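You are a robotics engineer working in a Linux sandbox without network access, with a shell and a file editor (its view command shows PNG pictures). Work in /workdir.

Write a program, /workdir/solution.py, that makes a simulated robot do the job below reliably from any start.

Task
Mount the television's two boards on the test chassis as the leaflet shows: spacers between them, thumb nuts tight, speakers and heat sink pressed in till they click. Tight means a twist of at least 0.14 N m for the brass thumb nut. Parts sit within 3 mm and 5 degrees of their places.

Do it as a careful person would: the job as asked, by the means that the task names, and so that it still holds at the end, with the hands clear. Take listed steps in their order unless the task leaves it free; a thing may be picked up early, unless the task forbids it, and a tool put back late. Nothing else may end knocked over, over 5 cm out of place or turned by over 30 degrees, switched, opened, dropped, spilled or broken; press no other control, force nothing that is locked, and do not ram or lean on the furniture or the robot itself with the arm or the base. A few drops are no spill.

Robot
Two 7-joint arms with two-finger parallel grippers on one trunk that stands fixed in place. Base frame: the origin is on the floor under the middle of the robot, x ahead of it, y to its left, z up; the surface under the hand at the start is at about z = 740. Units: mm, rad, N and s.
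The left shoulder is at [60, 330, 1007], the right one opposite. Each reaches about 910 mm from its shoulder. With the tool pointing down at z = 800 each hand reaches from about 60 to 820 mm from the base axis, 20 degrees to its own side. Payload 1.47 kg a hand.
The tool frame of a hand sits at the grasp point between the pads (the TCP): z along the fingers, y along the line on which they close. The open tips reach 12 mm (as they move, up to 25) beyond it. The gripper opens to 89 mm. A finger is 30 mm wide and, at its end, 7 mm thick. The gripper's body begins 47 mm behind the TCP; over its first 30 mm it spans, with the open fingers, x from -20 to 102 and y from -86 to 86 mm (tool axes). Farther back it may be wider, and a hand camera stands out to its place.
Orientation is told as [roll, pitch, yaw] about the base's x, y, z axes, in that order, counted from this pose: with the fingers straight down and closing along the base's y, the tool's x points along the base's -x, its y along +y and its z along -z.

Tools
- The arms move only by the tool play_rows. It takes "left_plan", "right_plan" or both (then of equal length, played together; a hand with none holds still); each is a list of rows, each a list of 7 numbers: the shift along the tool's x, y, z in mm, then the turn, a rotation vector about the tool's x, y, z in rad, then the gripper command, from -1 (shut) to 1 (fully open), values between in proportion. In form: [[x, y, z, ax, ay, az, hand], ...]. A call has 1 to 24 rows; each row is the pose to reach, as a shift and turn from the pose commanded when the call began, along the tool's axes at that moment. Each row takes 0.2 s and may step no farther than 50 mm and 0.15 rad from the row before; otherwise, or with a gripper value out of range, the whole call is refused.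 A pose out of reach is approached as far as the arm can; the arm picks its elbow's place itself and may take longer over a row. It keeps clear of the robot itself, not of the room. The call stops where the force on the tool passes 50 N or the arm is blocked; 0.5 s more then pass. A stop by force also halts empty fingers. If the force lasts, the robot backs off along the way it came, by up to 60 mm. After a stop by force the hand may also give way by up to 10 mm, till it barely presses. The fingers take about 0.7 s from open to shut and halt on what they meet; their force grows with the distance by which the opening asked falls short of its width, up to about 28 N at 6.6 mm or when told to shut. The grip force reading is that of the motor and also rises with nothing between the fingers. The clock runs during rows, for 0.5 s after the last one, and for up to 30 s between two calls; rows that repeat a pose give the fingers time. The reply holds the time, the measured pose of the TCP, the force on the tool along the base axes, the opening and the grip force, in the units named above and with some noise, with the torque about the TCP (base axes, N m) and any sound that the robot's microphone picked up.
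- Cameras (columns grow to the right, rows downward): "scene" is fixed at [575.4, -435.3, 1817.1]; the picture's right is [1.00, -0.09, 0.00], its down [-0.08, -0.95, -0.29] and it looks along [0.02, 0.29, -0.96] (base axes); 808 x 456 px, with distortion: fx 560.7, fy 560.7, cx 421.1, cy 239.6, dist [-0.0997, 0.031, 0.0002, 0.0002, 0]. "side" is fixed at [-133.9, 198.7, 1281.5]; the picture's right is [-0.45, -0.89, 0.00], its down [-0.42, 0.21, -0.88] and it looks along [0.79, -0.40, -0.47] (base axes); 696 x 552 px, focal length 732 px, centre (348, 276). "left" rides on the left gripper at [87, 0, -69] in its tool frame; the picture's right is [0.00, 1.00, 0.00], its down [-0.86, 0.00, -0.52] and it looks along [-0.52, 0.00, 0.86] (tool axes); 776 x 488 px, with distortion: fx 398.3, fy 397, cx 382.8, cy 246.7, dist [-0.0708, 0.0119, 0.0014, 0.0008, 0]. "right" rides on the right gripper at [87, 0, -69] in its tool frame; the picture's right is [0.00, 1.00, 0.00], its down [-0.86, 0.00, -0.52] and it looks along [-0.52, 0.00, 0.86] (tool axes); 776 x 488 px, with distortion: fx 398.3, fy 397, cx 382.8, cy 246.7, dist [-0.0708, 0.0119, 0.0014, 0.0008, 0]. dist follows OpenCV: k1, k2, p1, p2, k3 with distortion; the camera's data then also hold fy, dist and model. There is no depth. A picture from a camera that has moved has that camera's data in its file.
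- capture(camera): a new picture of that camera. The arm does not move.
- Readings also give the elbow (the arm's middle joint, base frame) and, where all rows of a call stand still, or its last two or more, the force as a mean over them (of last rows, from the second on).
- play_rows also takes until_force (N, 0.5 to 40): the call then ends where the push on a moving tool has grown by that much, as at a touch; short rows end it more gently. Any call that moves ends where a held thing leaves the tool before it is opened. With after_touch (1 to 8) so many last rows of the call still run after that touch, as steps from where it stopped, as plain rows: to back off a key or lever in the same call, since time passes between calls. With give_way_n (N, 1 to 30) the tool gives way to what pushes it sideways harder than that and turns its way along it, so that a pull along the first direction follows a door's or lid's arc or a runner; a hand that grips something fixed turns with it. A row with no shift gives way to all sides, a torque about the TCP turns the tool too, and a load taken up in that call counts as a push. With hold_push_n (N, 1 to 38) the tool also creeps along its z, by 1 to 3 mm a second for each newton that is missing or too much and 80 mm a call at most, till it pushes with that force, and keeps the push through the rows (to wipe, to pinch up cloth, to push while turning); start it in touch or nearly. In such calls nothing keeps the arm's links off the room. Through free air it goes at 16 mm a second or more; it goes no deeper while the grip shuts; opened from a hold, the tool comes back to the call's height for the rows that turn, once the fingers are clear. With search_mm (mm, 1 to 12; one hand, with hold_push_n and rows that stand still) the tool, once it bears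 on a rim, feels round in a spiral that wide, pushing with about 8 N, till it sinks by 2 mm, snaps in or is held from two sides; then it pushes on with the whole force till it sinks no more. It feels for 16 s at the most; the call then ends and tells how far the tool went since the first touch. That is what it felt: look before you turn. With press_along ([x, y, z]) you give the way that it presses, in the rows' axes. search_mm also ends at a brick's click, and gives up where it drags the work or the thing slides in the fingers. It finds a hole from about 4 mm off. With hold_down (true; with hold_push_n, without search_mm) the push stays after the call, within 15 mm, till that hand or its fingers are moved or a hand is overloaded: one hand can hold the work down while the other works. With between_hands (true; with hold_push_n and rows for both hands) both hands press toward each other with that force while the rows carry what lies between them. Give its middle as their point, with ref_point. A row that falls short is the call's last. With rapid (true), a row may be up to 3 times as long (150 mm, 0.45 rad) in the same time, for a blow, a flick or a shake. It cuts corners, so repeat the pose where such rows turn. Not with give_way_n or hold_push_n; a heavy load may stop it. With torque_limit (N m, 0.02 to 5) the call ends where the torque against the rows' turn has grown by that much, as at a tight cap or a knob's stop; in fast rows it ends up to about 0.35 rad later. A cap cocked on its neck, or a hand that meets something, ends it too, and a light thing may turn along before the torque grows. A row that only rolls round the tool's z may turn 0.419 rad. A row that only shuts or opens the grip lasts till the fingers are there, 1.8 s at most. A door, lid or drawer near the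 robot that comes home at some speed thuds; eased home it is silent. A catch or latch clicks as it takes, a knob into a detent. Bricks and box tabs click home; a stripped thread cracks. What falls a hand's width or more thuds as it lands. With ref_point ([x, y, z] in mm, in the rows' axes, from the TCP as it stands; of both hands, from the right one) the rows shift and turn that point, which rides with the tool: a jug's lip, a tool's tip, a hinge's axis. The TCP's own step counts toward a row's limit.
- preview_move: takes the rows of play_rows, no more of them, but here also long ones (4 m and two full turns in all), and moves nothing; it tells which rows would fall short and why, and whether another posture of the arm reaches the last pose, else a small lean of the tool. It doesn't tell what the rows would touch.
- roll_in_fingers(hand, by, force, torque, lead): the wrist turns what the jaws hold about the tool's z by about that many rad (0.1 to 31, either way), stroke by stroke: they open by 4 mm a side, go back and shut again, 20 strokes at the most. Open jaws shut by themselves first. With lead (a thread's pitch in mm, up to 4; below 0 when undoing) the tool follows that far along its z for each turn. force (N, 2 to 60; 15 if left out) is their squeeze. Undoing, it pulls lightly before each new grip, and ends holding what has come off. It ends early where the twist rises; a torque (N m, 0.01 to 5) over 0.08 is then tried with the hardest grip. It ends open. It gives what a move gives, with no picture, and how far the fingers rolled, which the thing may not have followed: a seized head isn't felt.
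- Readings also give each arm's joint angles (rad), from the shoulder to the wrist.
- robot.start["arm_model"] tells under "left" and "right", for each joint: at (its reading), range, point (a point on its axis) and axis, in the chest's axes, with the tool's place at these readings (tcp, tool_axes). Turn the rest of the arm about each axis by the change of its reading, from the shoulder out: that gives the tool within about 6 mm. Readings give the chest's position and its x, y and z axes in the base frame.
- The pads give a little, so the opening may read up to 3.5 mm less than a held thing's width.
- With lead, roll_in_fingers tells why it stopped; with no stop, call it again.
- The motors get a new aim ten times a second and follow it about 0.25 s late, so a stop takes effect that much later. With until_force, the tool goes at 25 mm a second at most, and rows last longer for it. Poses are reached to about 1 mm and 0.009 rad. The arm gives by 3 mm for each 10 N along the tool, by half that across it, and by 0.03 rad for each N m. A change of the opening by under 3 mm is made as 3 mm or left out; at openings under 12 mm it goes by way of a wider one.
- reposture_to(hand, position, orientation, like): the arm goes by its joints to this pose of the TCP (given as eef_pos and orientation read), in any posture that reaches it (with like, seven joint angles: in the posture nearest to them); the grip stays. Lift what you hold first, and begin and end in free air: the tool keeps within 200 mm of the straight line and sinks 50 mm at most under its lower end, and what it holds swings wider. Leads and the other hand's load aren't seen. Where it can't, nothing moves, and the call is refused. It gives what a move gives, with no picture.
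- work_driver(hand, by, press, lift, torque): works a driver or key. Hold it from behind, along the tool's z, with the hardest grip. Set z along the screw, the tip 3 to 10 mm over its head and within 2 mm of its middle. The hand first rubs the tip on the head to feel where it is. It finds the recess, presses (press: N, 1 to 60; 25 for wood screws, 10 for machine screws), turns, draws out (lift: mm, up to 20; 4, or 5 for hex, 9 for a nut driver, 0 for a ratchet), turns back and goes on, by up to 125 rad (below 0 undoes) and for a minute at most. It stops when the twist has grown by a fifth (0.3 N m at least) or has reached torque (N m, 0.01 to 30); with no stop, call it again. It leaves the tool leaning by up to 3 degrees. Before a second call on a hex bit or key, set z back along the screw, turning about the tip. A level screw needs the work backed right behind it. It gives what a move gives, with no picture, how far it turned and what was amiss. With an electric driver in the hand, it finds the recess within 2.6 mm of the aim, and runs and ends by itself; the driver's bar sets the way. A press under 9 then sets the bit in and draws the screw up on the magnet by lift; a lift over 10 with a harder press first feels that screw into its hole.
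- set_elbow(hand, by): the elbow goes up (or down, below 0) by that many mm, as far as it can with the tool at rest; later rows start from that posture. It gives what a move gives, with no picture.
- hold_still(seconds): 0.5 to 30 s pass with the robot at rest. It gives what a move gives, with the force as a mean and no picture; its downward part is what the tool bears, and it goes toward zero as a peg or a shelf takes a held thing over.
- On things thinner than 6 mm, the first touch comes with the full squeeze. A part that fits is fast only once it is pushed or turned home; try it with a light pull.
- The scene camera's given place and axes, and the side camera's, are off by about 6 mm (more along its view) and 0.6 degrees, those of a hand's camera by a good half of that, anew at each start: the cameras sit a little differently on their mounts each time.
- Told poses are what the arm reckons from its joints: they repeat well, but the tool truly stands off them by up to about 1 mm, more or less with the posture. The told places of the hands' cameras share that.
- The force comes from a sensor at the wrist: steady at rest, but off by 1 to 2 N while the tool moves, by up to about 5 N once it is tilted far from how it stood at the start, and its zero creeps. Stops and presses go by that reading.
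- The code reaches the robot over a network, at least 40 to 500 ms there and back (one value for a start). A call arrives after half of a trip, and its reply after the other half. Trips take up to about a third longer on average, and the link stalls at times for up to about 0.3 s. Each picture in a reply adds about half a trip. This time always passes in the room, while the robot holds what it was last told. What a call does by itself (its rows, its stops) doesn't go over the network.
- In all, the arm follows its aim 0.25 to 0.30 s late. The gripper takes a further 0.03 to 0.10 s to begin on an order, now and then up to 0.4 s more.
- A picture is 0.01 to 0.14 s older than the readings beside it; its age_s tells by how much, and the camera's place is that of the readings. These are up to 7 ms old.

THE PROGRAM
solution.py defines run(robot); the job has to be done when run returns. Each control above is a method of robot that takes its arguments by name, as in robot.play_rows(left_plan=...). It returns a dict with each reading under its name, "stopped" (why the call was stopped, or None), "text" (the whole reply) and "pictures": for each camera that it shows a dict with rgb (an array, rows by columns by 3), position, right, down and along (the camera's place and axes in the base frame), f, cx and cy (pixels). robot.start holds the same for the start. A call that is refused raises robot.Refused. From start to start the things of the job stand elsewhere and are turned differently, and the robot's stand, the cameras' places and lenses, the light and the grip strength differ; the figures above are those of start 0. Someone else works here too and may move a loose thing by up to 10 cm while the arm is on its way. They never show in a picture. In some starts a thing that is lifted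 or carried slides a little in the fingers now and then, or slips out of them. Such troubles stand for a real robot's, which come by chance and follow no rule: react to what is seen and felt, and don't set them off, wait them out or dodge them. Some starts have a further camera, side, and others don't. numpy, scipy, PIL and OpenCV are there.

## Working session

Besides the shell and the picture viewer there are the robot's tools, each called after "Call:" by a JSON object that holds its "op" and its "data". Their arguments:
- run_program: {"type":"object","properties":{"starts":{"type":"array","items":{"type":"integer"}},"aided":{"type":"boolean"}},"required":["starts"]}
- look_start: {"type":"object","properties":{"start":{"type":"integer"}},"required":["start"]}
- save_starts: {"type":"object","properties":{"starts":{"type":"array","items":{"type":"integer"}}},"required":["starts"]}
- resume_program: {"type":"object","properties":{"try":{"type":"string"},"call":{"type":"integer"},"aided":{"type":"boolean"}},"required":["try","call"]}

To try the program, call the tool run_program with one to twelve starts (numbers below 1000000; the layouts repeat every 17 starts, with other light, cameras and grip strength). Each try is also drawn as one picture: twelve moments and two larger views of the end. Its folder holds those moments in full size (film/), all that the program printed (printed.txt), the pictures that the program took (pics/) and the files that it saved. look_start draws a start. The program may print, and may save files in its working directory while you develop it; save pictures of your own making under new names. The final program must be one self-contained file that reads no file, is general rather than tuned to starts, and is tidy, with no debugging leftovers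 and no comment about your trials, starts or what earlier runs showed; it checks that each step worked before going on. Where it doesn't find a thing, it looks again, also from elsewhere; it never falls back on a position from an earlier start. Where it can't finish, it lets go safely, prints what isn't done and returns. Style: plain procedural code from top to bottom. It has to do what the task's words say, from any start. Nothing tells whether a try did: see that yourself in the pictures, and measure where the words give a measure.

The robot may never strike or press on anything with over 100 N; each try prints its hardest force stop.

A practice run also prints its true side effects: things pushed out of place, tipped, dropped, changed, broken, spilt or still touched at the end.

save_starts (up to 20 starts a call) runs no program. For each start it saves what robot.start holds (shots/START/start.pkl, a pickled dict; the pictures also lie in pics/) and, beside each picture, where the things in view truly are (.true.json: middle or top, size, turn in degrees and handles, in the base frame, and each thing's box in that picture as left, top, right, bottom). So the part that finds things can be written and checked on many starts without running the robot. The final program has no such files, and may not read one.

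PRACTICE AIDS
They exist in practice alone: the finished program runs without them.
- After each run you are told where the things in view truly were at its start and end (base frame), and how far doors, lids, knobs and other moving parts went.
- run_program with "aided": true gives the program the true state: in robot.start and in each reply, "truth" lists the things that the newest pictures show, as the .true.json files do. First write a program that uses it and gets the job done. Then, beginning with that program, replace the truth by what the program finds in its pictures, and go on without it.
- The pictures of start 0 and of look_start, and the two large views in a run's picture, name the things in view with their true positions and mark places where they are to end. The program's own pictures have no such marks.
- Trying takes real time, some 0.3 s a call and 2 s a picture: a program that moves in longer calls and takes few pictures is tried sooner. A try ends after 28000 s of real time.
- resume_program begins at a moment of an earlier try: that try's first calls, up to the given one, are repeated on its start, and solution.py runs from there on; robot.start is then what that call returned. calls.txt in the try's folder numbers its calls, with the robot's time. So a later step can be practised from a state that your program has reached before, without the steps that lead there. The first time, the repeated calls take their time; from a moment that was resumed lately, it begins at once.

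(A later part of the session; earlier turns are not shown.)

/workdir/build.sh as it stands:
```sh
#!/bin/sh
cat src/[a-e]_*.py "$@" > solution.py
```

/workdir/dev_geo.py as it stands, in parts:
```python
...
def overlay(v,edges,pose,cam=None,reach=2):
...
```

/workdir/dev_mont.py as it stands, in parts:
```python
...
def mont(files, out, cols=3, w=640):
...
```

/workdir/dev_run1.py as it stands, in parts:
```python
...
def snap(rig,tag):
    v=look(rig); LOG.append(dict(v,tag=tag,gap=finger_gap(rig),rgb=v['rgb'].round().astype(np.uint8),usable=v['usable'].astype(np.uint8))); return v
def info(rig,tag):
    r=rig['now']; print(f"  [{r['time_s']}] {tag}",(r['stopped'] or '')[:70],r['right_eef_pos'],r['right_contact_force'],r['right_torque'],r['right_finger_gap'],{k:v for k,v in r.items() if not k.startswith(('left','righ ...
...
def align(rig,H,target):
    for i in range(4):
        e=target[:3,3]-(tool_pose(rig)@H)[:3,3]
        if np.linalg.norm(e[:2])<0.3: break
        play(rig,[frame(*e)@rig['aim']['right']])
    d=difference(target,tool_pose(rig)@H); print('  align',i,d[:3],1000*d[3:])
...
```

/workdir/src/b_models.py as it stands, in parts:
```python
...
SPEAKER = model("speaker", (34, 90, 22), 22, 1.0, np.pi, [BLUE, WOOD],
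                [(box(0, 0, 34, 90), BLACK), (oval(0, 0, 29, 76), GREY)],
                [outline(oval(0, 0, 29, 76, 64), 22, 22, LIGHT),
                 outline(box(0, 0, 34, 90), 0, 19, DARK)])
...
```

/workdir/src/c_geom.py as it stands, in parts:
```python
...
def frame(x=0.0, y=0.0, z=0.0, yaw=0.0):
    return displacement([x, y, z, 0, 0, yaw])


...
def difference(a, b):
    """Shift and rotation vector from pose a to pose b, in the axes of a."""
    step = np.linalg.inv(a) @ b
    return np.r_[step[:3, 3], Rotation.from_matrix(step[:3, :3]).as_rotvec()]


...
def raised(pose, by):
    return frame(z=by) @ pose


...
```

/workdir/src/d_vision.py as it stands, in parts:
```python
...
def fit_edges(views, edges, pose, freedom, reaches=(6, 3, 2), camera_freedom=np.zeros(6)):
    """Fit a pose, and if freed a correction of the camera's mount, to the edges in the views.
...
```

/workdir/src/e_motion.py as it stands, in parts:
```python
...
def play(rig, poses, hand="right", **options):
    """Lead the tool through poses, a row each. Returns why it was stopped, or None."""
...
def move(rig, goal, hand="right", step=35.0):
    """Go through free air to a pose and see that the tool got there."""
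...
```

```bash
cd /workdir && cat src/e_motion.py dev_run1.py
```

```text
# ---------------------------------------------------------------- the arms

ARM_LENGTH, WRIST_BACK, WRIST_OFFSET = 648.0, 247.0, 76.0
FINGER_HALF_WIDTH = 15.0
SHUT = 0.0


class Trouble(Exception):
    """A step can't be done."""


def make_rig(robot):
    """Everything that is known about the robot, to be passed from step to step."""
    start = robot.start
    chest = np.array(start["chest position"], float)
    rig = dict(robot=robot, now=start, aim={}, opening={}, shoulder={}, heard="")
    for hand in ("left", "right"):
        rig["aim"][hand] = tool_pose(rig, hand)
        rig["opening"][hand] = start[hand + "_finger_gap"]
        rig["shoulder"][hand] = chest + start["arm_model"][hand]["point"][0]
    rig["told_mount"] = np.linalg.inv(tool_pose(rig)) @ make_view(start["pictures"]["right"])["camera"]
    rig["correction"] = np.eye(4)
    return rig


def tool_pose(rig, hand="right"):
    pose = frame(*rig["now"][hand + "_eef_pos"])
    turn = Rotation.from_euler("xyz", rig["now"][hand + "_orientation"]).as_matrix()
    pose[:3, :3] = turn @ np.diag([-1.0, 1.0, -1.0])
    return pose


def finger_gap(rig, hand="right"):
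    return rig["now"][hand + "_finger_gap"]


def tool_frame(point, side, tilt=0.0):
    """The tool at a point with its camera toward the bearing `side` and its fingers pointing
    down, swung toward that side by `tilt`."""
    return frame(*point, side) @ displacement([0, 0, 0, 0, -tilt, 0]) @ np.diag([1.0, -1.0, -1.0, 1.0])


def bearing(rig, point, hand="right"):
    x, y = np.asarray(point)[:2] - rig["shoulder"][hand][:2]
    return np.arctan2(y, x)


def spare_reach(rig, tool, hand="right"):
    """How far the arm is from being stretched at a pose of the tool."""
    back = tool[:3, 3] - WRIST_BACK * tool[:3, 2] - rig["shoulder"][hand]
    along = back @ tool[:3, 2]
    return ARM_LENGTH - np.hypot(along, np.linalg.norm(back - along * tool[:3, 2]) - WRIST_OFFSET)


def command(rig, control, **arguments):
    reply = getattr(rig["robot"], control)(**arguments)
    rig["now"] = reply
    rig["heard"] += " ".join(str(value) for key, value in reply.items() if "sound" in key)
    return reply


def play(rig, poses, hand="right", **options):
    """Lead the tool through poses, a row each. Returns why it was stopped, or None."""
    grip = float(np.interp(rig["opening"][hand], [0, 21.5, 44.8, 88.8], [-1, -0.5, 0, 1]))
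    for first in range(0, len(poses), 20):
        part = poses[first:first + 20]
        rows = [[*map(float, difference(rig["aim"][hand], pose)), grip] for pose in part]
        stopped = command(rig, "play_rows", **{hand + "_plan": rows}, **options)["stopped"]
        rig["aim"][hand] = tool_pose(rig, hand) if stopped or "hold_push_n" in options else part[-1]
        if stopped:
            return stopped
    return None


def swing_and_side(tool):
    """A tool's orientation as its swing from pointing down and the bearing of its camera."""
    axis = np.cross([0, 0, -1.0], tool[:3, 2])
    swing = axis / (np.linalg.norm(axis) + 1e-12) * np.arccos(np.clip(-tool[2, 2], -1, 1))
    x, y, _ = Rotation.from_rotvec(-swing).apply(tool[:3, 0].copy())
    return swing, np.arctan2(y, x)


def path_to(rig, goal, hand, step):
    """Poses on the straight line to a goal, turning the way that keeps the wrist in its range."""
    start = rig["aim"][hand]
    (swing_0, side_0), (swing_1, side_1) = swing_and_side(start), swing_and_side(goal)
    turn = wrap(side_1 - side_0)
    if abs(turn) > 0.5:
        wound = rig["now"][hand + "_joint angles"][6] * (-1 if hand == "right" else 1)
        sweep = bearing(rig, goal[:3, 3], hand) - bearing(rig, start[:3, 3], hand)
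        turn = wrap(wound + turn - sweep) - wound + sweep
    angle = np.hypot(turn, np.linalg.norm(swing_1 - swing_0))
    count = max(1, int(np.ceil(max(np.linalg.norm(goal[:3, 3] - start[:3, 3]) / step, angle / 0.12))))
    return [displacement([*(start[:3, 3] + t * (goal[:3, 3] - start[:3, 3])), *(swing_0 + t * (swing_1 - swing_0))])
            @ tool_frame((0, 0, 0), side_0 + t * turn) for t in np.arange(1, count + 1) / count]


def move(rig, goal, hand="right", step=35.0):
    """Go through free air to a pose and see that the tool got there."""
    for _ in range(3):
        stopped = play(rig, path_to(rig, goal, hand, step), hand)
        miss = difference(goal, tool_pose(rig, hand))
        if not stopped and np.linalg.norm(miss[:3]) < 1.5 and np.linalg.norm(miss[3:]) < 0.02:
            return
        if stopped:
            raise Trouble(f"the {hand} arm was stopped on its way: {stopped}")
        rig["aim"][hand] = tool_pose(rig, hand)
    raise Trouble(f"the {hand} arm can't reach {goal[:3, 3].round()}")


def feel(rig, goal, force, hand="right", step=2.5):
    """Go slowly toward a pose; returns whether something was touched on the way."""
    return bool(play(rig, path_to(rig, goal, hand, step), hand, until_force=force))


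def rise(rig, height, hand="right"):
    """Go straight up until the TCP is at least that high."""
    aim = rig["aim"][hand]
    if aim[2, 3] < height - 1:
        move(rig, raised(aim, height - aim[2, 3]), hand, step=20)


def travel(rig, goal, hand="right"):
    """Go to a pose over the top of everything on the bench."""
    height = rig["table"] + 125
    if apart(rig["aim"][hand], goal) > 12 or np.linalg.norm(difference(rig["aim"][hand], goal)[3:]) > 0.2:
        rise(rig, height, hand)
        if goal[2, 3] < height - 1:
            move(rig, raised(goal, height - goal[2, 3]), hand)
    move(rig, goal, hand, step=35 if goal[2, 3] >= height - 1 else 15)


def set_fingers(rig, opening, hand="right"):
    if opening != rig["opening"][hand]:
        rig["opening"][hand] = opening
        play(rig, [rig["aim"][hand]], hand)


def look(rig):
    """A view from the right hand's camera."""
    view = make_view(rig["robot"].capture(camera="right")["pictures"]["right"])
    view["tool"] = view["camera"] @ np.linalg.inv(rig["told_mount"])
    view["camera"] = view["camera"] @ rig["correction"]
    mask_fingers(view, view["tool"], finger_gap(rig))
    return view


import pickle
np.set_printoptions(precision=2,suppress=True,linewidth=200)
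LOG=[]
def snap(rig,tag):
    v=look(rig); LOG.append(dict(v,tag=tag,gap=finger_gap(rig),rgb=v['rgb'].round().astype(np.uint8),usable=v['usable'].astype(np.uint8))); return v
def info(rig,tag):
    r=rig['now']; print(f"  [{r['time_s']}] {tag}",(r['stopped'] or '')[:70],r['right_eef_pos'],r['right_contact_force'],r['right_torque'],r['right_finger_gap'],{k:v for k,v in r.items() if not k.startswith(('left','right','chest')) and k not in('stopped','text','time_s','pictures','truth')})
def tpose(t): return frame(*t['centre'][:2],t['foot_top_z'][0],np.radians(t['yaw']))
def grip_pose(P,xy,low,side,tilt,gap):
    tip=apply(P,[*xy,low+15*np.sin(tilt)])
    return tool_frame(tip,yaw_of(P)+side,tilt)@frame(z=-tip_length(gap))
def pick(rig,th,P,xy,low,side,tilt,width,extra,free):
    set_fingers(rig,width+extra)
    G=grip_pose(P,xy,low,side,tilt,width)
    travel(rig,raised(G,55))
    v=snap(rig,'hover '+th['name'])
    m=match_drawing(v,th,P,8,0.1)
    P2,_,q,n=fit_edges([v],th['edges'],m[0][1],[3,3,0,0,0,.1 if th['turn'] else 0]); print(th['name'],m[0][0],q,n,difference(P,P2)); P=P2
    G=grip_pose(P,xy,low,side,tilt,width)
    move(rig,raised(G,22),step=15); feel(rig,G,6,step=4); info(rig,'down')
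    set_fingers(rig,0); info(rig,'shut')
    v=snap(rig,'shut '+th['name'])
    H0=np.linalg.inv(v['tool'])@P
    P2,_,q,n=fit_edges([v],th['edges'],P,free); print('  shut',q,n,difference(P,P2))
    move(rig,raised(G,20),step=5); rise(rig,865); info(rig,'up')
    return H0
def inhand(rig,th,H0,free):
    v=snap(rig,'held '+th['name']); P=v['tool']@H0
    P2,_,q,n=fit_edges([v],th['edges'],P,free); d=difference(P,P2); print('  held',round(q,2),n,d[:3],1000*d[3:])
    return np.linalg.inv(v['tool'])@P2
def align(rig,H,target):
    for i in range(4):
        e=target[:3,3]-(tool_pose(rig)@H)[:3,3]
        if np.linalg.norm(e[:2])<0.3: break
        play(rig,[frame(*e)@rig['aim']['right']])
    d=difference(target,tool_pose(rig)@H); print('  align',i,d[:3],1000*d[3:])
def lower(rig,H,target,force,tag):
    z=(tool_pose(rig)@H)[2,3]
    t=feel(rig,raised(rig['aim']['right'],target[2,3]-z),force); info(rig,tag); print('     foot at',difference(target,tool_pose(rig)@H)[:3],(tool_pose(rig)@H)[2,3]); return t
def run(robot):
    try: run_(robot)
    finally: pickle.dump(LOG,open('log.pkl','wb'))
def run_(robot):
    rig=make_rig(robot); rig['table']=740.
    T=robot.start['truth']; get=lambda n:[tpose(t) for t in T if n in t['name']]
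    C=get('chassis')[0]; u=yaw_of(C)
    move(rig,frame(250,400,1100)@np.diag([-1.,1,-1,1]),'left')
    views=[]
    for side,xy in ((160,(0,0)),(90,(0,0)),(20,(0,0)),(90,(-60,30)),(90,(60,30))):
        travel(rig,tool_frame(apply(C,[*xy,170]),u+np.radians(side))); views.append(snap(rig,'cal'))
    C,corr,q,n=fit_edges(views,CHASSIS['edges'],C,[10,10,0,0,0,.1],(14,8,4,2,2),[4,4,6,.01,.01,.01]); d=difference(np.eye(4),corr); print('cal',d[:3],1000*d[3:],q,n,C[:3,3])
    for v in views:
        v['camera']=v['camera']@corr; P,_,q,n=fit_edges([v],CHASSIS['edges'],C,[3,3,0,0,0,.1]); print('   ',difference(C,P)*[1,1,1,1e3,1e3,1e3],q)
    rig['correction']=corr
    def chassis(C,edges):
        travel(rig,tool_frame(apply(C,[0,20,170]),yaw_of(C)+np.pi/2)); v=snap(rig,'chassis')
        P,_,q,n=fit_edges([v],edges,C,[3,3,0,0,0,.1]); print('chassis',difference(C,P)*[1,1,1,1e3,1e3,1e3],q,n); return P
    for k,(P,seat) in enumerate(zip(get('speaker'),SEATS)):
        free=[.5,2,.5,.02,.01,.03]
        H=pick(rig,SPEAKER,P,(0,0),7,np.pi/2,0,34,14,free)
        tg=C@frame(*seat,PLATE)
        travel(rig,raised(tg,25)@np.linalg.inv(H)); H=inhand(rig,SPEAKER,H,free)
        move(rig,raised(tg,8)@np.linalg.inv(H),step=10); align(rig,H,raised(tg,8))
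        lower(rig,H,raised(tg,-2),5,'touch')
        for f in (12,20,30):
            play(rig,[rig['aim']['right']]*6,hold_push_n=f); info(rig,f'push {f}'); print('     foot',(tool_pose(rig)@H)[2,3])
        move(rig,raised(tg,0.3)@np.linalg.inv(H)); info(rig,'unload')
        set_fingers(rig,46); rise(rig,865)
    C=chassis(C,PLATE_EDGE)
    def board(th,P,xy,low,side,tilt,width,extra,z):
        free=[2,2,2,.05,.05,.05]
        H=pick(rig,th,P,xy,low,side,tilt,width,extra,free)
        tg=raised(C,z); up=raised(C,62+15)
        travel(rig,up@np.linalg.inv(H)); H=inhand(rig,th,H,free)
        up=raised(C,62+3); move(rig,up@np.linalg.inv(H),step=10); align(rig,H,up)
        lower(rig,H,raised(C,52),8,'enter')
        lower(rig,H,tg,8,'seat')
        snap(rig,'seated'); set_fingers(rig,width+extra); rise(rig,880)
        return H
    board(SUPPLY,get('orange')[0],(0,0),5,np.pi/2,np.radians(25),16,10,10)
    def small(th,P,stud,low,width,z):
        free=[2,.5,.2,.005,.01,0]
        P=frame(*P[:3,3],u+np.pi/2)
        H=pick(rig,th,P,(0,0),low,0,0,width,12,free)
        S=C@frame(*stud,62)
        travel(rig,raised(S,15)@np.linalg.inv(H)); H=inhand(rig,th,H,free)
        move(rig,raised(S,3)@np.linalg.inv(H),step=10); align(rig,H,raised(S,3))
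        lower(rig,H,raised(S,-10),8,'enter')
        return H,S
    C=chassis(C,PLATE_EDGE)
    for P,stud in zip(get('spacer'),STUDS):
        H,S=small(SPACER,P,stud,12,13,0)
        lower(rig,H,raised(S,-48),8,'seat'); set_fingers(rig,21); rise(rig,865)
    C=chassis(C,PLATE_EDGE)
    board(SIGNAL,get('green')[0],(-10,-16),5,0,np.radians(30),14,14,35)
    C=chassis(C,PLATE_EDGE)
    pickle.dump((C,corr),open('state.pkl','wb'))
    for P,stud in list(zip(get('nut'),STUDS))[:1]:
        H,S=small(NUT,P,stud,5,20,0)
        snap(rig,'nut')
```

```bash
cd /workdir && ls runs && cat runs/008_start12/printed.txt && tail -20 runs/008_start12/calls.txt | cut -c1-300 && ls runs/008_start12 runs/008_start12/pics
```

```text
002_start12
003_start12
004_start12
005_start12
006_start5
007_start5
008_start12
cal [ 0.96 -1.84 -7.7 ] [-0.68  0.45  0.5 ] 0.9530095036958818 1805 [ 481.14 -162.69  740.  ]
    [-0.05  0.11  0.    0.    0.   -0.56] 0.9829351535836177
    [-0.06  0.04  0.    0.    0.   -0.05] 0.9908256880733946
    [ 0.12  0.03  0.    0.    0.   -0.68] 0.9761092150170648
    [ 0.63 -0.07  0.    0.    0.    0.39] 0.9839449541284404
    [-0.77 -0.04  0.    0.    0.   -0.08] 0.981651376146789
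speaker 0.733954 1.0 124 [ 0.03 -0.7   0.    0.    0.   -0.  ]
  [28.2] down  [541.1, 110.1, 779.0] [0.0, -0.1, -0.1] [0.0, 0.0, 0.01] 47.5 {}
  [29.9] shut  [541.3, 110.3, 779.6] [1.0, 0.4, 2.0] [0.02, 0.09, -0.01] 34.0 {}
  shut 0.9230769230769231 84 [-0.25 -1.2  -0.27 -0.01  0.   -0.  ]
  [33.2] up  [541.1, 110.0, 864.7] [0.3, -0.1, -1.1] [0.0, 0.04, 0.0] 34.0 {}
  held 0.54 49 [-0.06 -0.16 -1.32] [-34.88  15.52  18.7 ]
Traceback (most recent call last):
  File "solution.py", line 493, in run
    try: run_(robot)
         ~~~~^^^^^^^
  File "solution.py", line 515, in run_
    move(rig,raised(tg,8)@np.linalg.inv(H),step=10); align(rig,H,raised(tg,8))
    ~~~~^^^^^^^^^^^^^^^^^^^^^^^^^^^^^^^^^^^^^^^^^^^
  File "solution.py", line 413, in move
    raise Trouble(f"the {hand} arm can't reach {goal[:3, 3].round()}")
<run_path>.Trouble: the right arm can't reach [479. -38. 789.]
10 17.8 s play_rows
11 17.9 s capture
12 19.8 s play_rows
13 22.5 s play_rows
14 23.8 s play_rows
15 24.7 s play_rows
16 24.9 s capture
17 26.3 s play_rows
18 28.2 s play_rows
19 29.9 s play_rows
20 30.0 s capture
21 31.7 s play_rows
22 33.2 s play_rows
23 35.0 s play_rows
24 36.0 s play_rows
25 37.7 s play_rows
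26 37.8 s capture
27 39.1 s play_rows
28 40.0 s play_rows
29 40.9 s play_rows
runs/008_start12:
calls.txt
film
film.png
log.pkl
pics
printed.txt
solution.py

runs/008_start12/pics:
000_left.json
000_left.png
000_right.json
000_right.png
000_scene.json
000_scene.png
000_side.json
000_side.png
004_right.json
004_right.png
006_right.json
006_right.png
009_right.json
009_right.png
011_right.json
011_right.png
013_right.json
013_right.png
020_right.json
020_right.png
025_right.json
025_right.png
032_right.json
032_right.png
```

```bash
cd /workdir && cat dev_geo.py dev_mont.py devlib.py && python3 -c "
import json,glob
t=json.load(open('shots/12/pics/000_scene.true.json')) if glob.glob('shots/12/pics/000_scene.true.json') else None
print(glob.glob('shots/12/*'), glob.glob('shots/12/pics/*'))
print(json.dumps(t)[:5000])"
```

```text
import pickle,glob
exec(''.join(open(f).read() for f in sorted(glob.glob('src/[a-d]_*.py'))))
import devlib
np.set_printoptions(precision=3,suppress=True,linewidth=200)
def viewof(p):
    v=make_view(p); T=np.eye(4); T[:3,3]=p['tcp'][0]; T[:3,:3]=p['tcp'][1]; mask_fingers(v,T,p['gap']); return v
def overlay(v,edges,pose,cam=None,reach=2):
    im=v['rgb'][...,::-1].copy(); im[v['usable']<1]=im[v['usable']<1]*0.7+[60,0,0]
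    im=np.clip(im,0,255).astype(np.uint8)
    if edges is not None:
        pts,px,ac,f=find_edges(v,edges,pose,v['camera'] if cam is None else cam,reach)
        pp=project(v,apply(pose,pts),cam)
        for a,b,ok in zip(pp,px,f):
            cv2.circle(im,tuple((a*16).astype(int)),12,(0,255,0) if ok and np.linalg.norm(a-b)<1.3 else (0,0,255),-1,cv2.LINE_AA,4)
    return im
if __name__=='__main__':
    sh=pickle.load(open('v/shots12.pkl','rb'))
    V=[viewof(p) for p in sh]
    import time
    for th,idx,c,z in ((CHASSIS,range(6),(482,-163),740),(SUPPLY,range(6,12),(362,-495),760),(SIGNAL,range(6,12),(508,-497),760),(REST,range(21,24),(435,-496),740),(PARTS_BOARD,range(12,18),(459,77),740),(SPEAKER,range(12,18),(540,40),748),(SPACER,range(12,18),(458,31),748),(NUT,range(12,18),(409,78),748),(HEAT_SINK,range(12,18),(459,77),748)):
        print(th['name']); 
        for i in idx:
            t=time.time(); m=match_drawing(V[i],th,frame(*c,z,-1.4),25)
            if not m: print('   none'); continue
            P,_,q,n=fit_edges([V[i]],th['edges'],m[0][1],[5,5,0,0,0,.1 if th['turn'] else 0])
            print('  ',round(float(m[0][0]),2),P[:3,3],np.degrees(yaw_of(P)).round(2),round(q,2),n,round(time.time()-t,2)); P0=P
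        P,_,q,n=fit_edges([V[i] for i in idx],th['edges'],P0,[5,5,5,0,0,.1 if th['turn'] else 0]); print('   all',P[:3,3],q)
    from dev_mont import mont
    mont([overlay(V[i],None,None) for i in (0,18,19)]+[overlay(V[22],REST['edges'],frame(435,-495.5,740,np.radians(-90.76)))],'v/a.png',2,776)
import cv2, numpy as np, sys
def mont(files, out, cols=3, w=640):
    ims=[]
    for f in files:
        im=cv2.imread(f) if isinstance(f,str) else f
        h=int(im.shape[0]*w/im.shape[1])
        im=cv2.resize(im,(w,h),interpolation=cv2.INTER_AREA if w<im.shape[1] else cv2.INTER_CUBIC)
        ims.append(im)
    H=max(i.shape[0] for i in ims)
    ims=[np.pad(i,((0,H-i.shape[0]),(0,0),(0,0))) for i in ims]
    while len(ims)%cols: ims.append(np.zeros_like(ims[0]))
    cv2.imwrite(out,np.vstack([np.hstack(ims[i:i+cols]) for i in range(0,len(ims),cols)]))
if __name__=='__main__':
    mont(sys.argv[4:],sys.argv[1],int(sys.argv[2]),int(sys.argv[3]))
import numpy as np, cv2, pickle
from scipy.spatial.transform import Rotation as Rot
R0=np.diag([-1.,1,-1])
def Rz(a): return Rot.from_rotvec([0,0,a]).as_matrix()
def Ry(a): return Rot.from_rotvec([0,a,0]).as_matrix()
def Rx(a): return Rot.from_rotvec([a,0,0]).as_matrix()
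def rpy2R(o): return Rot.from_euler('xyz',o).as_matrix()@R0
def R2rpy(R): return Rot.from_matrix(R@R0.T).as_euler('xyz')
def camK(p):
    K=np.array([[p['f'],0,p['cx']],[0,p.get('fy',p['f']),p['cy']],[0,0,1.]])
    return K,np.array(p.get('dist',[0,0,0,0,0]),float)
def camR(p): return np.array([p['right'],p['down'],p['along']],float)
def project(p,P):
    K,d=camK(p); Q=(np.asarray(P,float).reshape(-1,3)-p['position'])@camR(p).T
    return cv2.projectPoints(Q,np.zeros(3),np.zeros(3),K,d)[0].reshape(-1,2)
def rays(p,uv):
    K,d=camK(p)
    n=cv2.undistortPointsIter(np.asarray(uv,float).reshape(-1,1,2),K,d,None,None,(3,30,1e-6)).reshape(-1,2)
    return np.c_[n,np.ones(len(n))]@camR(p)
def onplane(p,uv,z):
    r=rays(p,uv); o=np.asarray(p['position'],float)
    return o+r*((z-o[2])/r[:,2:3])
def triang(ps,uvs):
    A=np.zeros((3,3));b=np.zeros(3)
    for p,uv in zip(ps,uvs):
        r=rays(p,uv)[0]; r/=np.linalg.norm(r); M=np.eye(3)-np.outer(r,r); A+=M; b+=M@p['position']
    return np.linalg.solve(A,b)
def pose(r,h): return np.array(r[h+'_eef_pos'],float),rpy2R(r[h+'_orientation'])
def goto(robot,st,h,p,R,g=1.0,step=40,**kw):
    for _ in range(6):
        p0,Ra=pose(st,h)
        d=Ra.T@(np.asarray(p,float)-p0); w=Rot.from_matrix(Ra.T@R).as_rotvec()
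        n=max(1,int(np.ceil(max(np.linalg.norm(d)/step,np.linalg.norm(w)/0.14))))
        m=min(n,24)
        rows=[[*(d*(i+1)/n),*(w*(i+1)/n),g] for i in range(m)]
        rows=[[float(x) for x in r] for r in rows]
        st=robot.play_rows(**{h+'_plan':rows},**kw)
        if n<=24 or st['stopped']: break
    return st
CAM=np.array([87.,0,-69])
def look_pose(target,dist,R):
    al=R@np.array([-0.5185,0,0.855])
    return np.asarray(target,float)-al*dist-R@CAM
def ortho(p,c,yaw,z,W,H,s=4):
    """top view of the plane z, centred on c, u to the right, v up, s px a mm"""
    u=(np.arange(int(W*s))+0.5)/s-W/2; v=H/2-(np.arange(int(H*s))+0.5)/s
    U,V=np.meshgrid(u,v); ca,sa=np.cos(yaw),np.sin(yaw)
    P=np.stack([c[0]+ca*U-sa*V,c[1]+sa*U+ca*V,np.full_like(U,z)],-1)
    uv=project(p,P.reshape(-1,3)).reshape(*U.shape,2).astype(np.float32)
    return cv2.remap(p['rgb'],uv[...,0],uv[...,1],cv2.INTER_CUBIC)
def grid(im,W,H,s,step=10):
    im=np.ascontiguousarray(im[...,::-1]); o=im.copy()
    for a in range(-int(W/2//step)*step,int(W/2)+1,step):
        x=int((a+W/2)*s); cv2.line(o,(x,0),(x,im.shape[0]),(255,0,255),1); cv2.putText(im,str(a),(x-10,12),0,0.35,(255,255,255),1); cv2.putText(o,str(a),(x-10,12),0,0.35,(255,255,255),1)
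    for a in range(-int(H/2//step)*step,int(H/2)+1,step):
        y=int((H/2-a)*s); cv2.line(o,(0,y),(im.shape[1],y),(255,0,255),1); cv2.putText(im,str(a),(2,y+4),0,0.35,(255,255,255),1); cv2.putText(o,str(a),(2,y+4),0,0.35,(255,255,255),1)
    return cv2.addWeighted(im,0.7,o,0.3,0)
import json,glob
def truth(s):
    th={}
    for f in sorted(glob.glob(f'shots/{s}/pics/*.true.json')):
        for t in json.load(open(f))['things']: th[(t['name'],tuple(t['centre']))]=t
    return lambda n:[t for k,t in th.items() if n in k[0]]
def loc(t,uv):
    a=np.radians(t['yaw']); return np.array(t['centre'][:2])+Rz(a)[:2,:2]@uv
SHO={'left':np.array([60,330.,1007]),'right':np.array([60,-330.,1007])}
def margin(h,p,z):
    d=np.asarray(p)-247*z-SHO[h]; a=d@z; b=np.linalg.norm(d-a*z)
    return 648.8-np.hypot(a,b-76)
def toolR(al,tilt=0,roll=0):
    return Rz(al)@Ry(-tilt)@Rx(roll)@np.diag([1.,-1,-1])
['shots/12/start.pkl', 'shots/12/pics'] ['shots/12/pics/000_scene.png', 'shots/12/pics/000_left.json', 'shots/12/pics/000_left.png', 'shots/12/pics/000_side.true.json', 'shots/12/pics/000_scene.json', 'shots/12/pics/000_scene.true.json', 'shots/12/pics/000_right.true.json', 'shots/12/pics/000_right.png', 'shots/12/pics/000_left.true.json', 'shots/12/pics/000_side.json', 'shots/12/pics/000_right.json', 'shots/12/pics/000_side.png']
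{"time_s": 0.0, "things": [{"name": "steel test chassis", "centre": [482.0, -163.0, 771.0], "size": [300.0, 150.0, 62.0], "yaw": -90.0, "tilt": 0, "foot_top_z": [740.0, 802.0], "box": [354, 193, 527, 325]}, {"name": "orange television supply board", "centre": [362.0, -495.0, 771.0], "size": [170.0, 120.0, 22.0], "yaw": -91.0, "tilt": 0, "foot_top_z": [760.0, 782.0], "box": [540, 344, 625, 443]}, {"name": "green television signal board", "centre": [508.0, -497.0, 770.0], "size": [170.0, 120.0, 20.0], "yaw": -91.0, "tilt": 0, "foot_top_z": [760.0, 780.0], "box": [548, 278, 660, 384]}, {"name": "white nylon spacer", "centre": [460.0, 123.0, 761.0], "size": [13.0, 13.0, 26.0], "yaw": -91.0, "tilt": 0, "foot_top_z": [748.0, 774.0], "box": [306, 179, 315, 191]}, {"name": "white nylon spacer", "centre": [458.0, 31.0, 761.0], "size": [13.0, 13.0, 26.0], "yaw": -91.0, "tilt": 0, "foot_top_z": [748.0, 774.0], "box": [344, 203, 352, 214]}, {"name": "white nylon spacer", "centre": [410.0, 124.0, 761.0], "size": [13.0, 13.0, 26.0], "yaw": -91.0, "tilt": 0, "foot_top_z": [748.0, 774.0], "box": [291, 200, 300, 211]}, {"name": "white nylon spacer", "centre": [408.0, 32.0, 761.0], "size": [13.0, 13.0, 26.0], "yaw": -91.0, "tilt": 0, "foot_top_z": [748.0, 774.0], "box": [329, 224, 338, 235]}, {"name": "brass thumb nut", "centre": [409.0, 78.0, 754.0], "size": [20.0, 20.0, 13.0], "yaw": -91.0, "tilt": 0, "foot_top_z": [748.0, 761.0], "box": [309, 213, 320, 224]}, {"name": "brass thumb nut", "centre": [357.0, 125.0, 754.0], "size": [20.0, 20.0, 13.0], "yaw": -91.0, "tilt": 0, "foot_top_z": [748.0, 761.0], "box": [274, 223, 285, 233]}, {"name": "brass thumb nut", "centre": [356.0, 79.0, 754.0], "size": [20.0, 20.0, 13.0], "yaw": -91.0, "tilt": 0, "foot_top_z": [748.0, 761.0], "box": [292, 234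, 304, 246]}, {"name": "brass thumb nut", "centre": [374.0, 15.0, 754.0], "size": [20.0, 20.0, 13.0], "yaw": -70.0, "tilt": 0, "foot_top_z": [748.0, 761.0], "box": [325, 244, 337, 256]}, {"name": "finned heat sink", "centre": [459.0, 77.0, 756.0], "size": [28.0, 28.0, 16.0], "yaw": -91.0, "tilt": 0, "foot_top_z": [748.0, 764.0], "box": [319, 187, 340, 208]}, {"name": "black oblong speaker", "centre": [542.0, 110.0, 759.0], "size": [34.0, 90.0, 22.0], "yaw": -91.0, "tilt": 0, "foot_top_z": [748.0, 770.0], "box": [319, 134, 359, 179]}, {"name": "black oblong speaker", "centre": [540.0, 40.0, 759.0], "size": [34.0, 90.0, 22.0], "yaw": -91.0, "tilt": 0, "foot_top_z": [748.0, 770.0], "box": [348, 151, 388, 197]}, {"name": "pegged parts board", "centre": [459.0, 77.0, 748.0], "size": [140.0, 270.0, 17.0], "yaw": -91.0, "tilt": 0, "foot_top_z": [740.0, 757.0], "box": [261, 131, 398, 275]}, {"name": "white spinner cap", "centre": [595.0, -264.0, 1378.0], "size": [24.0, 24.0, 21.0], "yaw": -90.0, "tilt": 0, "foot_top_z": [1368.0, 1389.0], "box": [605, 2, 636, 33]}]}
```

```bash
cd /workdir && cat > dev_p.py <<'EOF'

np.set_printoptions(precision=3,suppress=True,linewidth=200)
def run(robot):
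    r=robot.start
    print({k:v for k,v in r.items() if k not in('pictures','truth','arm_model')})
    for t in r.get('truth',[]): print(t)
    r=robot.play_rows(right_plan=[[0,0,-3,0,0,0,-1]]); print(r['text'])
    r=robot.play_rows(right_plan=[[0,0,-3,0,0,0,-1]]); print(r['text'])
    print(r.keys())
EOF
./build.sh dev_p.py
```

```text
(no output)
```

Call:
{"op": "resume_program", "data": {"try": "008_start12", "call": 29, "aided": true}}

```text
start 12: the program ran to its end; ended at 43 s after 2 calls; force stops 0; side effects: tv speaker0 is still touched; picture: runs/009_start12/film.png
truly, at the start (base frame, mm): steel test chassis middle [482.0, -163.0, 771.0], turned -90.0 degrees; orange television supply board middle [362.0, -495.0, 771.0], turned -91.0 degrees; green television signal board middle [508.0, -497.0, 770.0], turned -91.0 degrees; white nylon spacer middle [460.0, 123.0, 761.0], turned -91.0 degrees; white nylon spacer middle [458.0, 31.0, 761.0], turned -91.0 degrees; white nylon spacer middle [410.0, 124.0, 761.0], turned -91.0 degrees; white nylon spacer middle [408.0, 32.0, 761.0], turned -91.0 degrees; brass thumb nut middle [409.0, 78.0, 754.0], turned -91.0 degrees; brass thumb nut middle [357.0, 125.0, 754.0], turned -91.0 degrees; brass thumb nut middle [356.0, 79.0, 754.0], turned -91.0 degrees; brass thumb nut middle [374.0, 15.0, 754.0], turned -70.0 degrees; finned heat sink middle [459.0, 77.0, 756.0], turned -91.0 degrees; black oblong speaker middle [542.0, 110.0, 759.0], turned -91.0 degrees; black oblong speaker middle [540.0, 40.0, 759.0], turned -91.0 degrees; pegged parts board middle [459.0, 77.0, 748.0], turned -91.0 degrees; white spinner cap middle [595.0, -264.0, 1378.0], turned -90.0 degrees
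truly, at the end (base frame, mm): steel test chassis middle [482.0, -163.0, 771.0], turned -90.0 degrees; orange television supply board middle [362.0, -495.0, 771.0], turned -91.0 degrees; green television signal board middle [508.0, -497.0, 770.0], turned -91.0 degrees; white nylon spacer middle [460.0, 123.0, 761.0], turned -91.0 degrees; white nylon spacer middle [458.0, 31.0, 761.0], turned -91.0 degrees; white nylon spacer middle [410.0, 124.0, 761.0], turned -91.0 degrees; white nylon spacer middle [408.0, 32.0, 761.0], turned -91.0 degrees; brass thumb nut middle [409.0, 78.0, 754.0], turned -91.0 degrees; brass thumb nut middle [357.0, 125.0, 754.0], turned -91.0 degrees; brass thumb nut middle [356.0, 79.0, 754.0], turned -91.0 degrees; brass thumb nut middle [373.0, 15.0, 754.0], turned -70.0 degrees; finned heat sink middle [459.0, 77.0, 756.0], turned -91.0 degrees; black oblong speaker middle [480.0, -38.0, 766.0], turned -91.0 degrees; black oblong speaker middle [540.0, 40.0, 759.0], turned -91.0 degrees; pegged parts board middle [459.0, 77.0, 748.0], turned -91.0 degrees; red t-shirt middle [741.0, 89.0, 772.0], its own corners (two of the hem, then the upper outer ends) [[737.0, 168.0, 741.0], [745.0, 96.0, 741.0], [643.0, 40.0, 741.0], [818.0, 144.0, 741.0]], the middle of its top edge [719.0, 6.0, 745.0], 20% lying open
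70.0]}
{'name': 'pegged parts board', 'centre': [459.0, 77.0, 748.0], 'size': [140.0, 270.0, 17.0], 'yaw': -91.0, 'tilt': 0, 'foot_top_z': [740.0, 757.0]}
{'name': 'red t-shirt', 'centre': [741.0, 89.0, 772.0], 'corners': [[624.0, 42.0, 748.0], [697.0, -10.0, 742.0], [841.0, 160.0, 743.0], [792.0, 190.0, 744.0]], 'top_z': 851.0, 'own_corners': [[737.0, 168.0, 741.0], [745.0, 96.0, 741.0], [643.0, 40.0, 741.0], [818.0, 144.0, 741.0]], 'lies_open': 0.2, 'neck': [719.0, 6.0, 745.0]}
time_s: 41.8
left_eef_pos: [250.1, 399.6, 1099.7]
left_orientation: [0.0, 0.0, 0.0]
left_contact_force: [-0.6, -0.3, 0.1]
left_torque: [0.05, -0.08, -0.01]
left_finger_gap: 88.8
left_gripper_force: 0.1
left_joint angles: [0.806, -1.19, -0.463, 2.32, -0.459, 1.934, -2.691]
left_elbow: [-98.8, 530.1, 1159.9]
right_eef_pos: [480.0, -38.1, 791.6]
right_orientation: [0.016, 0.043, 3.126]
right_contact_force: [2.8, 0.2, 7.6]
right_torque: [0.15, 0.24, -0.03]
right_finger_gap: 34.0
right_gripper_force: 27.5
right_joint angles: [1.154, 0.447, -0.55, 2.089, 0.309, 0.663, 0.424]
right_elbow: [153.1, -187.9, 1252.1]
right joints allow a turn about the tool's z of: [3.142, -4.363]
chest position: [-0.1, -0.1, 1006.8]
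chest axes: [[1.0, 0.0, 0.0002], [0.0, 1.0, 0.0], [-0.0002, 0.0, 1.0]]
time_s: 42.7
left_eef_pos: [250.3, 399.6, 1099.6]
left_orientation: [0.0, 0.0, 0.0]
left_contact_force: [-0.4, -0.3, 0.1]
left_torque: [0.04, -0.06, -0.01]
left_finger_gap: 88.8
left_gripper_force: 0.0
left_joint angles: [0.806, -1.19, -0.463, 2.32, -0.459, 1.934, -2.691]
left_elbow: [-98.8, 530.1, 1159.9]
right_eef_pos: [479.2, -38.0, 791.4]
right_orientation: [0.018, 0.04, 3.126]
right_contact_force: [2.0, 1.1, 3.5]
right_torque: [0.14, -0.25, 0.04]
right_finger_gap: 34.0
right_gripper_force: 27.8
right_joint angles: [1.154, 0.447, -0.548, 2.091, 0.307, 0.665, 0.424]
right_elbow: [153.0, -188.9, 1252.0]
right joints allow a turn about the tool's z of: [3.142, -4.363]
chest position: [0.0, -0.1, 1006.8]
chest axes: [[1.0, 0.0, 0.0], [0.0, 1.0, 0.0], [0.0, 0.0, 1.0]]
dict_keys(['stopped', 'text', 'time_s', 'left_eef_pos', 'left_orientation', 'left_contact_force', 'left_torque', 'left_finger_gap', 'left_gripper_force', 'left_joint angles', 'left_elbow', 'right_eef_pos', 'right_orientation', 'right_contact_force', 'right_torque', 'right_finger_gap', 'right_gripper_force', 'right_joint angles', 'right_elbow', "right joints allow a turn about the tool's z of", 'chest position', 'chest axes', 'truth', 'pictures'])
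```

```bash
cd /workdir && head -c 1800 runs/009_start12/printed.txt; python3 dev_mont.py v/a.png 2 776 runs/008_start12/pics/025_right.png runs/008_start12/pics/032_right.png; ls runs/009_start12/film
```

```text
{'stopped': None, 'text': "time_s: 40.9\nleft_eef_pos: [250.1, 399.5, 1099.7]\nleft_orientation: [0.0, 0.0, 0.0]\nleft_contact_force: [-0.5, -0.3, 0.1]\nleft_torque: [0.04, -0.08, -0.01]\nleft_finger_gap: 88.8\nleft_gripper_force: 0.1\nleft_joint angles: [0.806, -1.19, -0.463, 2.32, -0.459, 1.934, -2.691]\nleft_elbow: [-98.8, 530.1, 1159.9]\nright_eef_pos: [481.4, -37.6, 791.5]\nright_orientation: [0.017, 0.043, 3.126]\nright_contact_force: [1.6, -1.1, 13.4]\nright_torque: [-0.05, -0.03, 0.11]\nright_finger_gap: 34.0\nright_gripper_force: 27.3\nright_joint angles: [1.152, 0.45, -0.55, 2.084, 0.311, 0.667, 0.421]\nright_elbow: [152.9, -188.1, 1250.9]\nright joints allow a turn about the tool's z of: [3.142, -4.363]\nchest position: [-0.2, -0.1, 1006.8]\nchest axes: [[1.0, 0.0, 0.0002], [0.0, 1.0, 0.0], [-0.0002, 0.0, 1.0]]", 'time_s': 40.9, 'left_eef_pos': [250.1, 399.5, 1099.7], 'left_orientation': [0.0, 0.0, 0.0], 'left_contact_force': [-0.5, -0.3, 0.1], 'left_torque': [0.04, -0.08, -0.01], 'left_finger_gap': 88.8, 'left_gripper_force': 0.1, 'left_joint angles': [0.806, -1.19, -0.463, 2.32, -0.459, 1.934, -2.691], 'left_elbow': [-98.8, 530.1, 1159.9], 'right_eef_pos': [481.4, -37.6, 791.5], 'right_orientation': [0.017, 0.043, 3.126], 'right_contact_force': [1.6, -1.1, 13.4], 'right_torque': [-0.05, -0.03, 0.11], 'right_finger_gap': 34.0, 'right_gripper_force': 27.3, 'right_joint angles': [1.152, 0.45, -0.55, 2.084, 0.311, 0.667, 0.421], 'right_elbow': [152.9, -188.1, 1250.9], "right joints allow a turn about the tool's z of": [3.142, -4.363], 'chest position':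 [-0.2, -0.1, 1006.8], 'chest axes': [[1.0, 0.0, 0.0002], [0.0, 1.0, 0.0], [-0.0002, 0.0, 1.0]]}
{'name': 'steel test chassis', 'centre': [482.0, -163.0, 771.0], 'size': [300.0, 150.0, 62.0], 'yaw': -90.0, 'tilt':00_0s.png
01_6s.png
02_6s.png
03_13s.png
04_18s.png
05_24s.png
06_24s.png
07_30s.png
08_35s.png
09_41s.png
10_41s.png
11_43s.png
```

View /workdir/v/a.png

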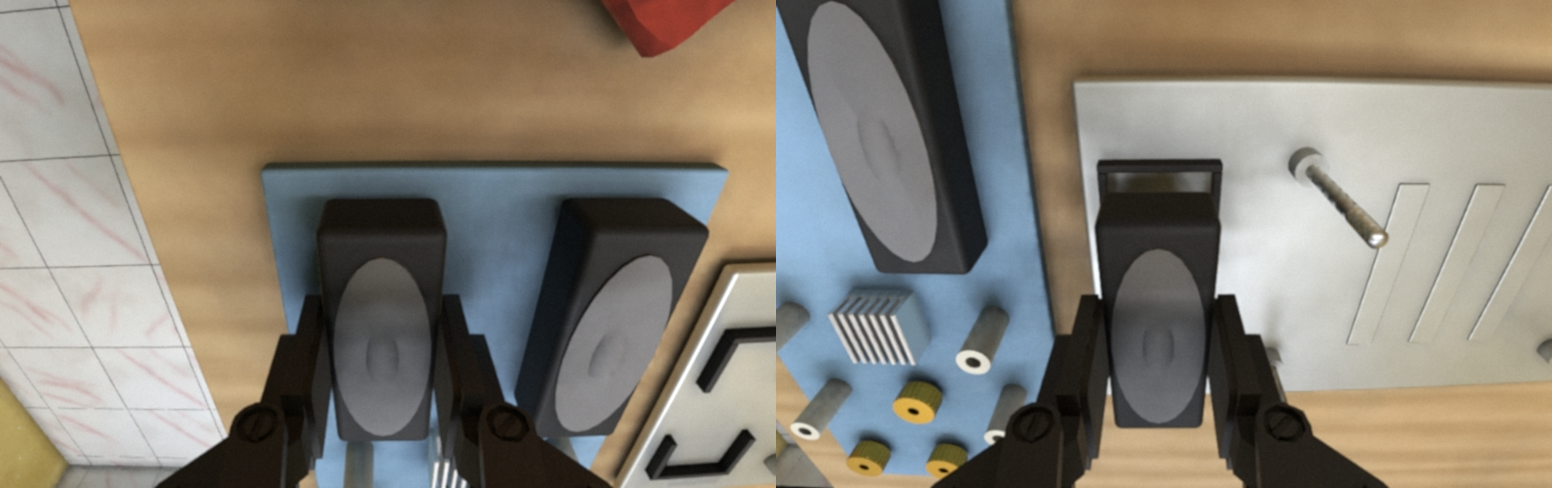

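```bash
cd /workdir && cat > dev_t1.py <<'EOF'
from dev_geo import *
from dev_mont import mont
import itertools,time
L=pickle.load(open('runs/008_start12/log.pkl','rb'))
for v in L: v['rgb']=v['rgb'].astype(np.float32); v['usable']=v['usable'].astype(np.float32)
print([v['tag'] for v in L])
P=frame(541.4,110.3,748,np.radians(-91))
a,b=L[-2],L[-1]
P,_,q,n=fit_edges([a],SPEAKER['edges'],P,[3,3,0,0,0,.1]); print(P[:3,3],q,n)
H=np.linalg.inv(a['tool'])@P
for dz in (0,-3,-5,-7):
    P0=b['tool']@H@frame(z=dz)
    P2,_,q,n=fit_edges([b],SPEAKER['edges'],P0,[1,3,3,.05,.01,.03]); print(dz,difference(b['tool']@H,P2),q,n)
mont([overlay(a,SPEAKER['edges'],P)[150:,250:520],overlay(b,SPEAKER['edges'],P2)[150:,250:520]],'v/a.png',2,700)
EOF
python3 dev_t1.py
```

```text
['cal', 'cal', 'cal', 'cal', 'cal', 'hover speaker', 'shut speaker', 'held speaker']
[540.437 110.328 748.   ] 0.7528089887640449 67
0 [ 0.072 -0.593 -5.566 -0.008  0.    -0.007] 0.9484536082474226 92
-3 [ 0.086 -0.62  -5.584 -0.008  0.    -0.007] 0.9591836734693877 94
-5 [ 0.09  -0.622 -5.592 -0.008 -0.    -0.007] 0.9591836734693877 94
-7 [ 0.087 -0.636 -5.601 -0.008 -0.    -0.007] 0.9489795918367347 93
```

View /workdir/v/a.png

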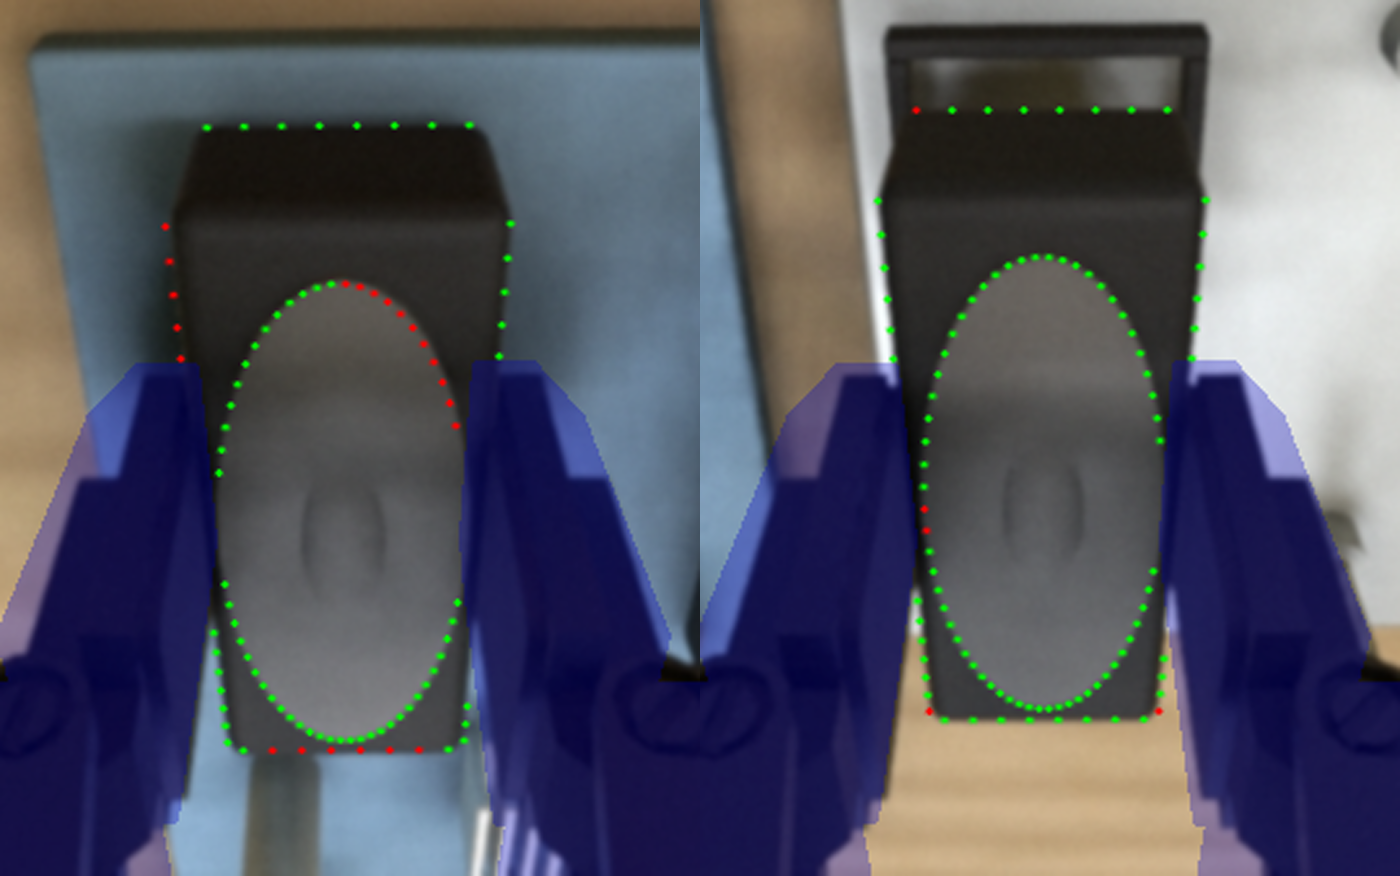

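```bash
cd /workdir
python3 - <<'EOF'
s=open('dev_run1.py').read()
s=s.replace("""    P2,_,q,n=fit_edges([v],th['edges'],P,free); d=difference(P,P2); print('  held',round(q,2),n,d[:3],1000*d[3:])
""","""    P2,_,q,n=max((fit_edges([v],th['edges'],raised(P,dz),free) for dz in (0,-3,-6)),key=lambda f:f[3]); d=difference(P,P2); print('  held',round(q,2),n,d[:3],1000*d[3:])
""")
s=s.replace("free=[.5,2,.5,.02,.01,.03]","free=[1,3,4,.05,.01,.03]").replace("free=[2,.5,.2,.005,.01,0]","free=[.7,.7,4,.005,.005,0]").replace("free=[2,2,2,.05,.05,.05]","free=[3,3,4,.05,.05,.05]")
s=s.replace("""{k:v for k,v in r.items() if not k.startswith(('left','right','chest')) and k not in('stopped','text','time_s','pictures','truth')})""","""{k:v for k,v in r.items() if not k.startswith(('left','right','chest')) and k not in('stopped','text','time_s','pictures','truth')},[l for l in r['text'].split('\\n') if not l.startswith(('left','right','chest','time_s'))])""")
s=s.replace("move(rig,raised(tg,8)@np.linalg.inv(H),step=10); align(rig,H,raised(tg,8))","move(rig,raised(tg,10)@np.linalg.inv(H),step=10); align(rig,H,raised(tg,10))")
s=s.replace("""        snap(rig,'nut')""","""        snap(rig,'nut'); pickle.dump((C,corr,H),open('state.pkl','wb'))""")
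s=s.replace("move(rig,raised(tg,0.3)@np.linalg.inv(H)); info(rig,'unload')","play(rig,[raised(rig['aim']['right'],5)]); info(rig,'unload')")
open('dev_run1.py','w').write(s)
EOF
./build.sh dev_run1.py
```

```text
(no output)
```

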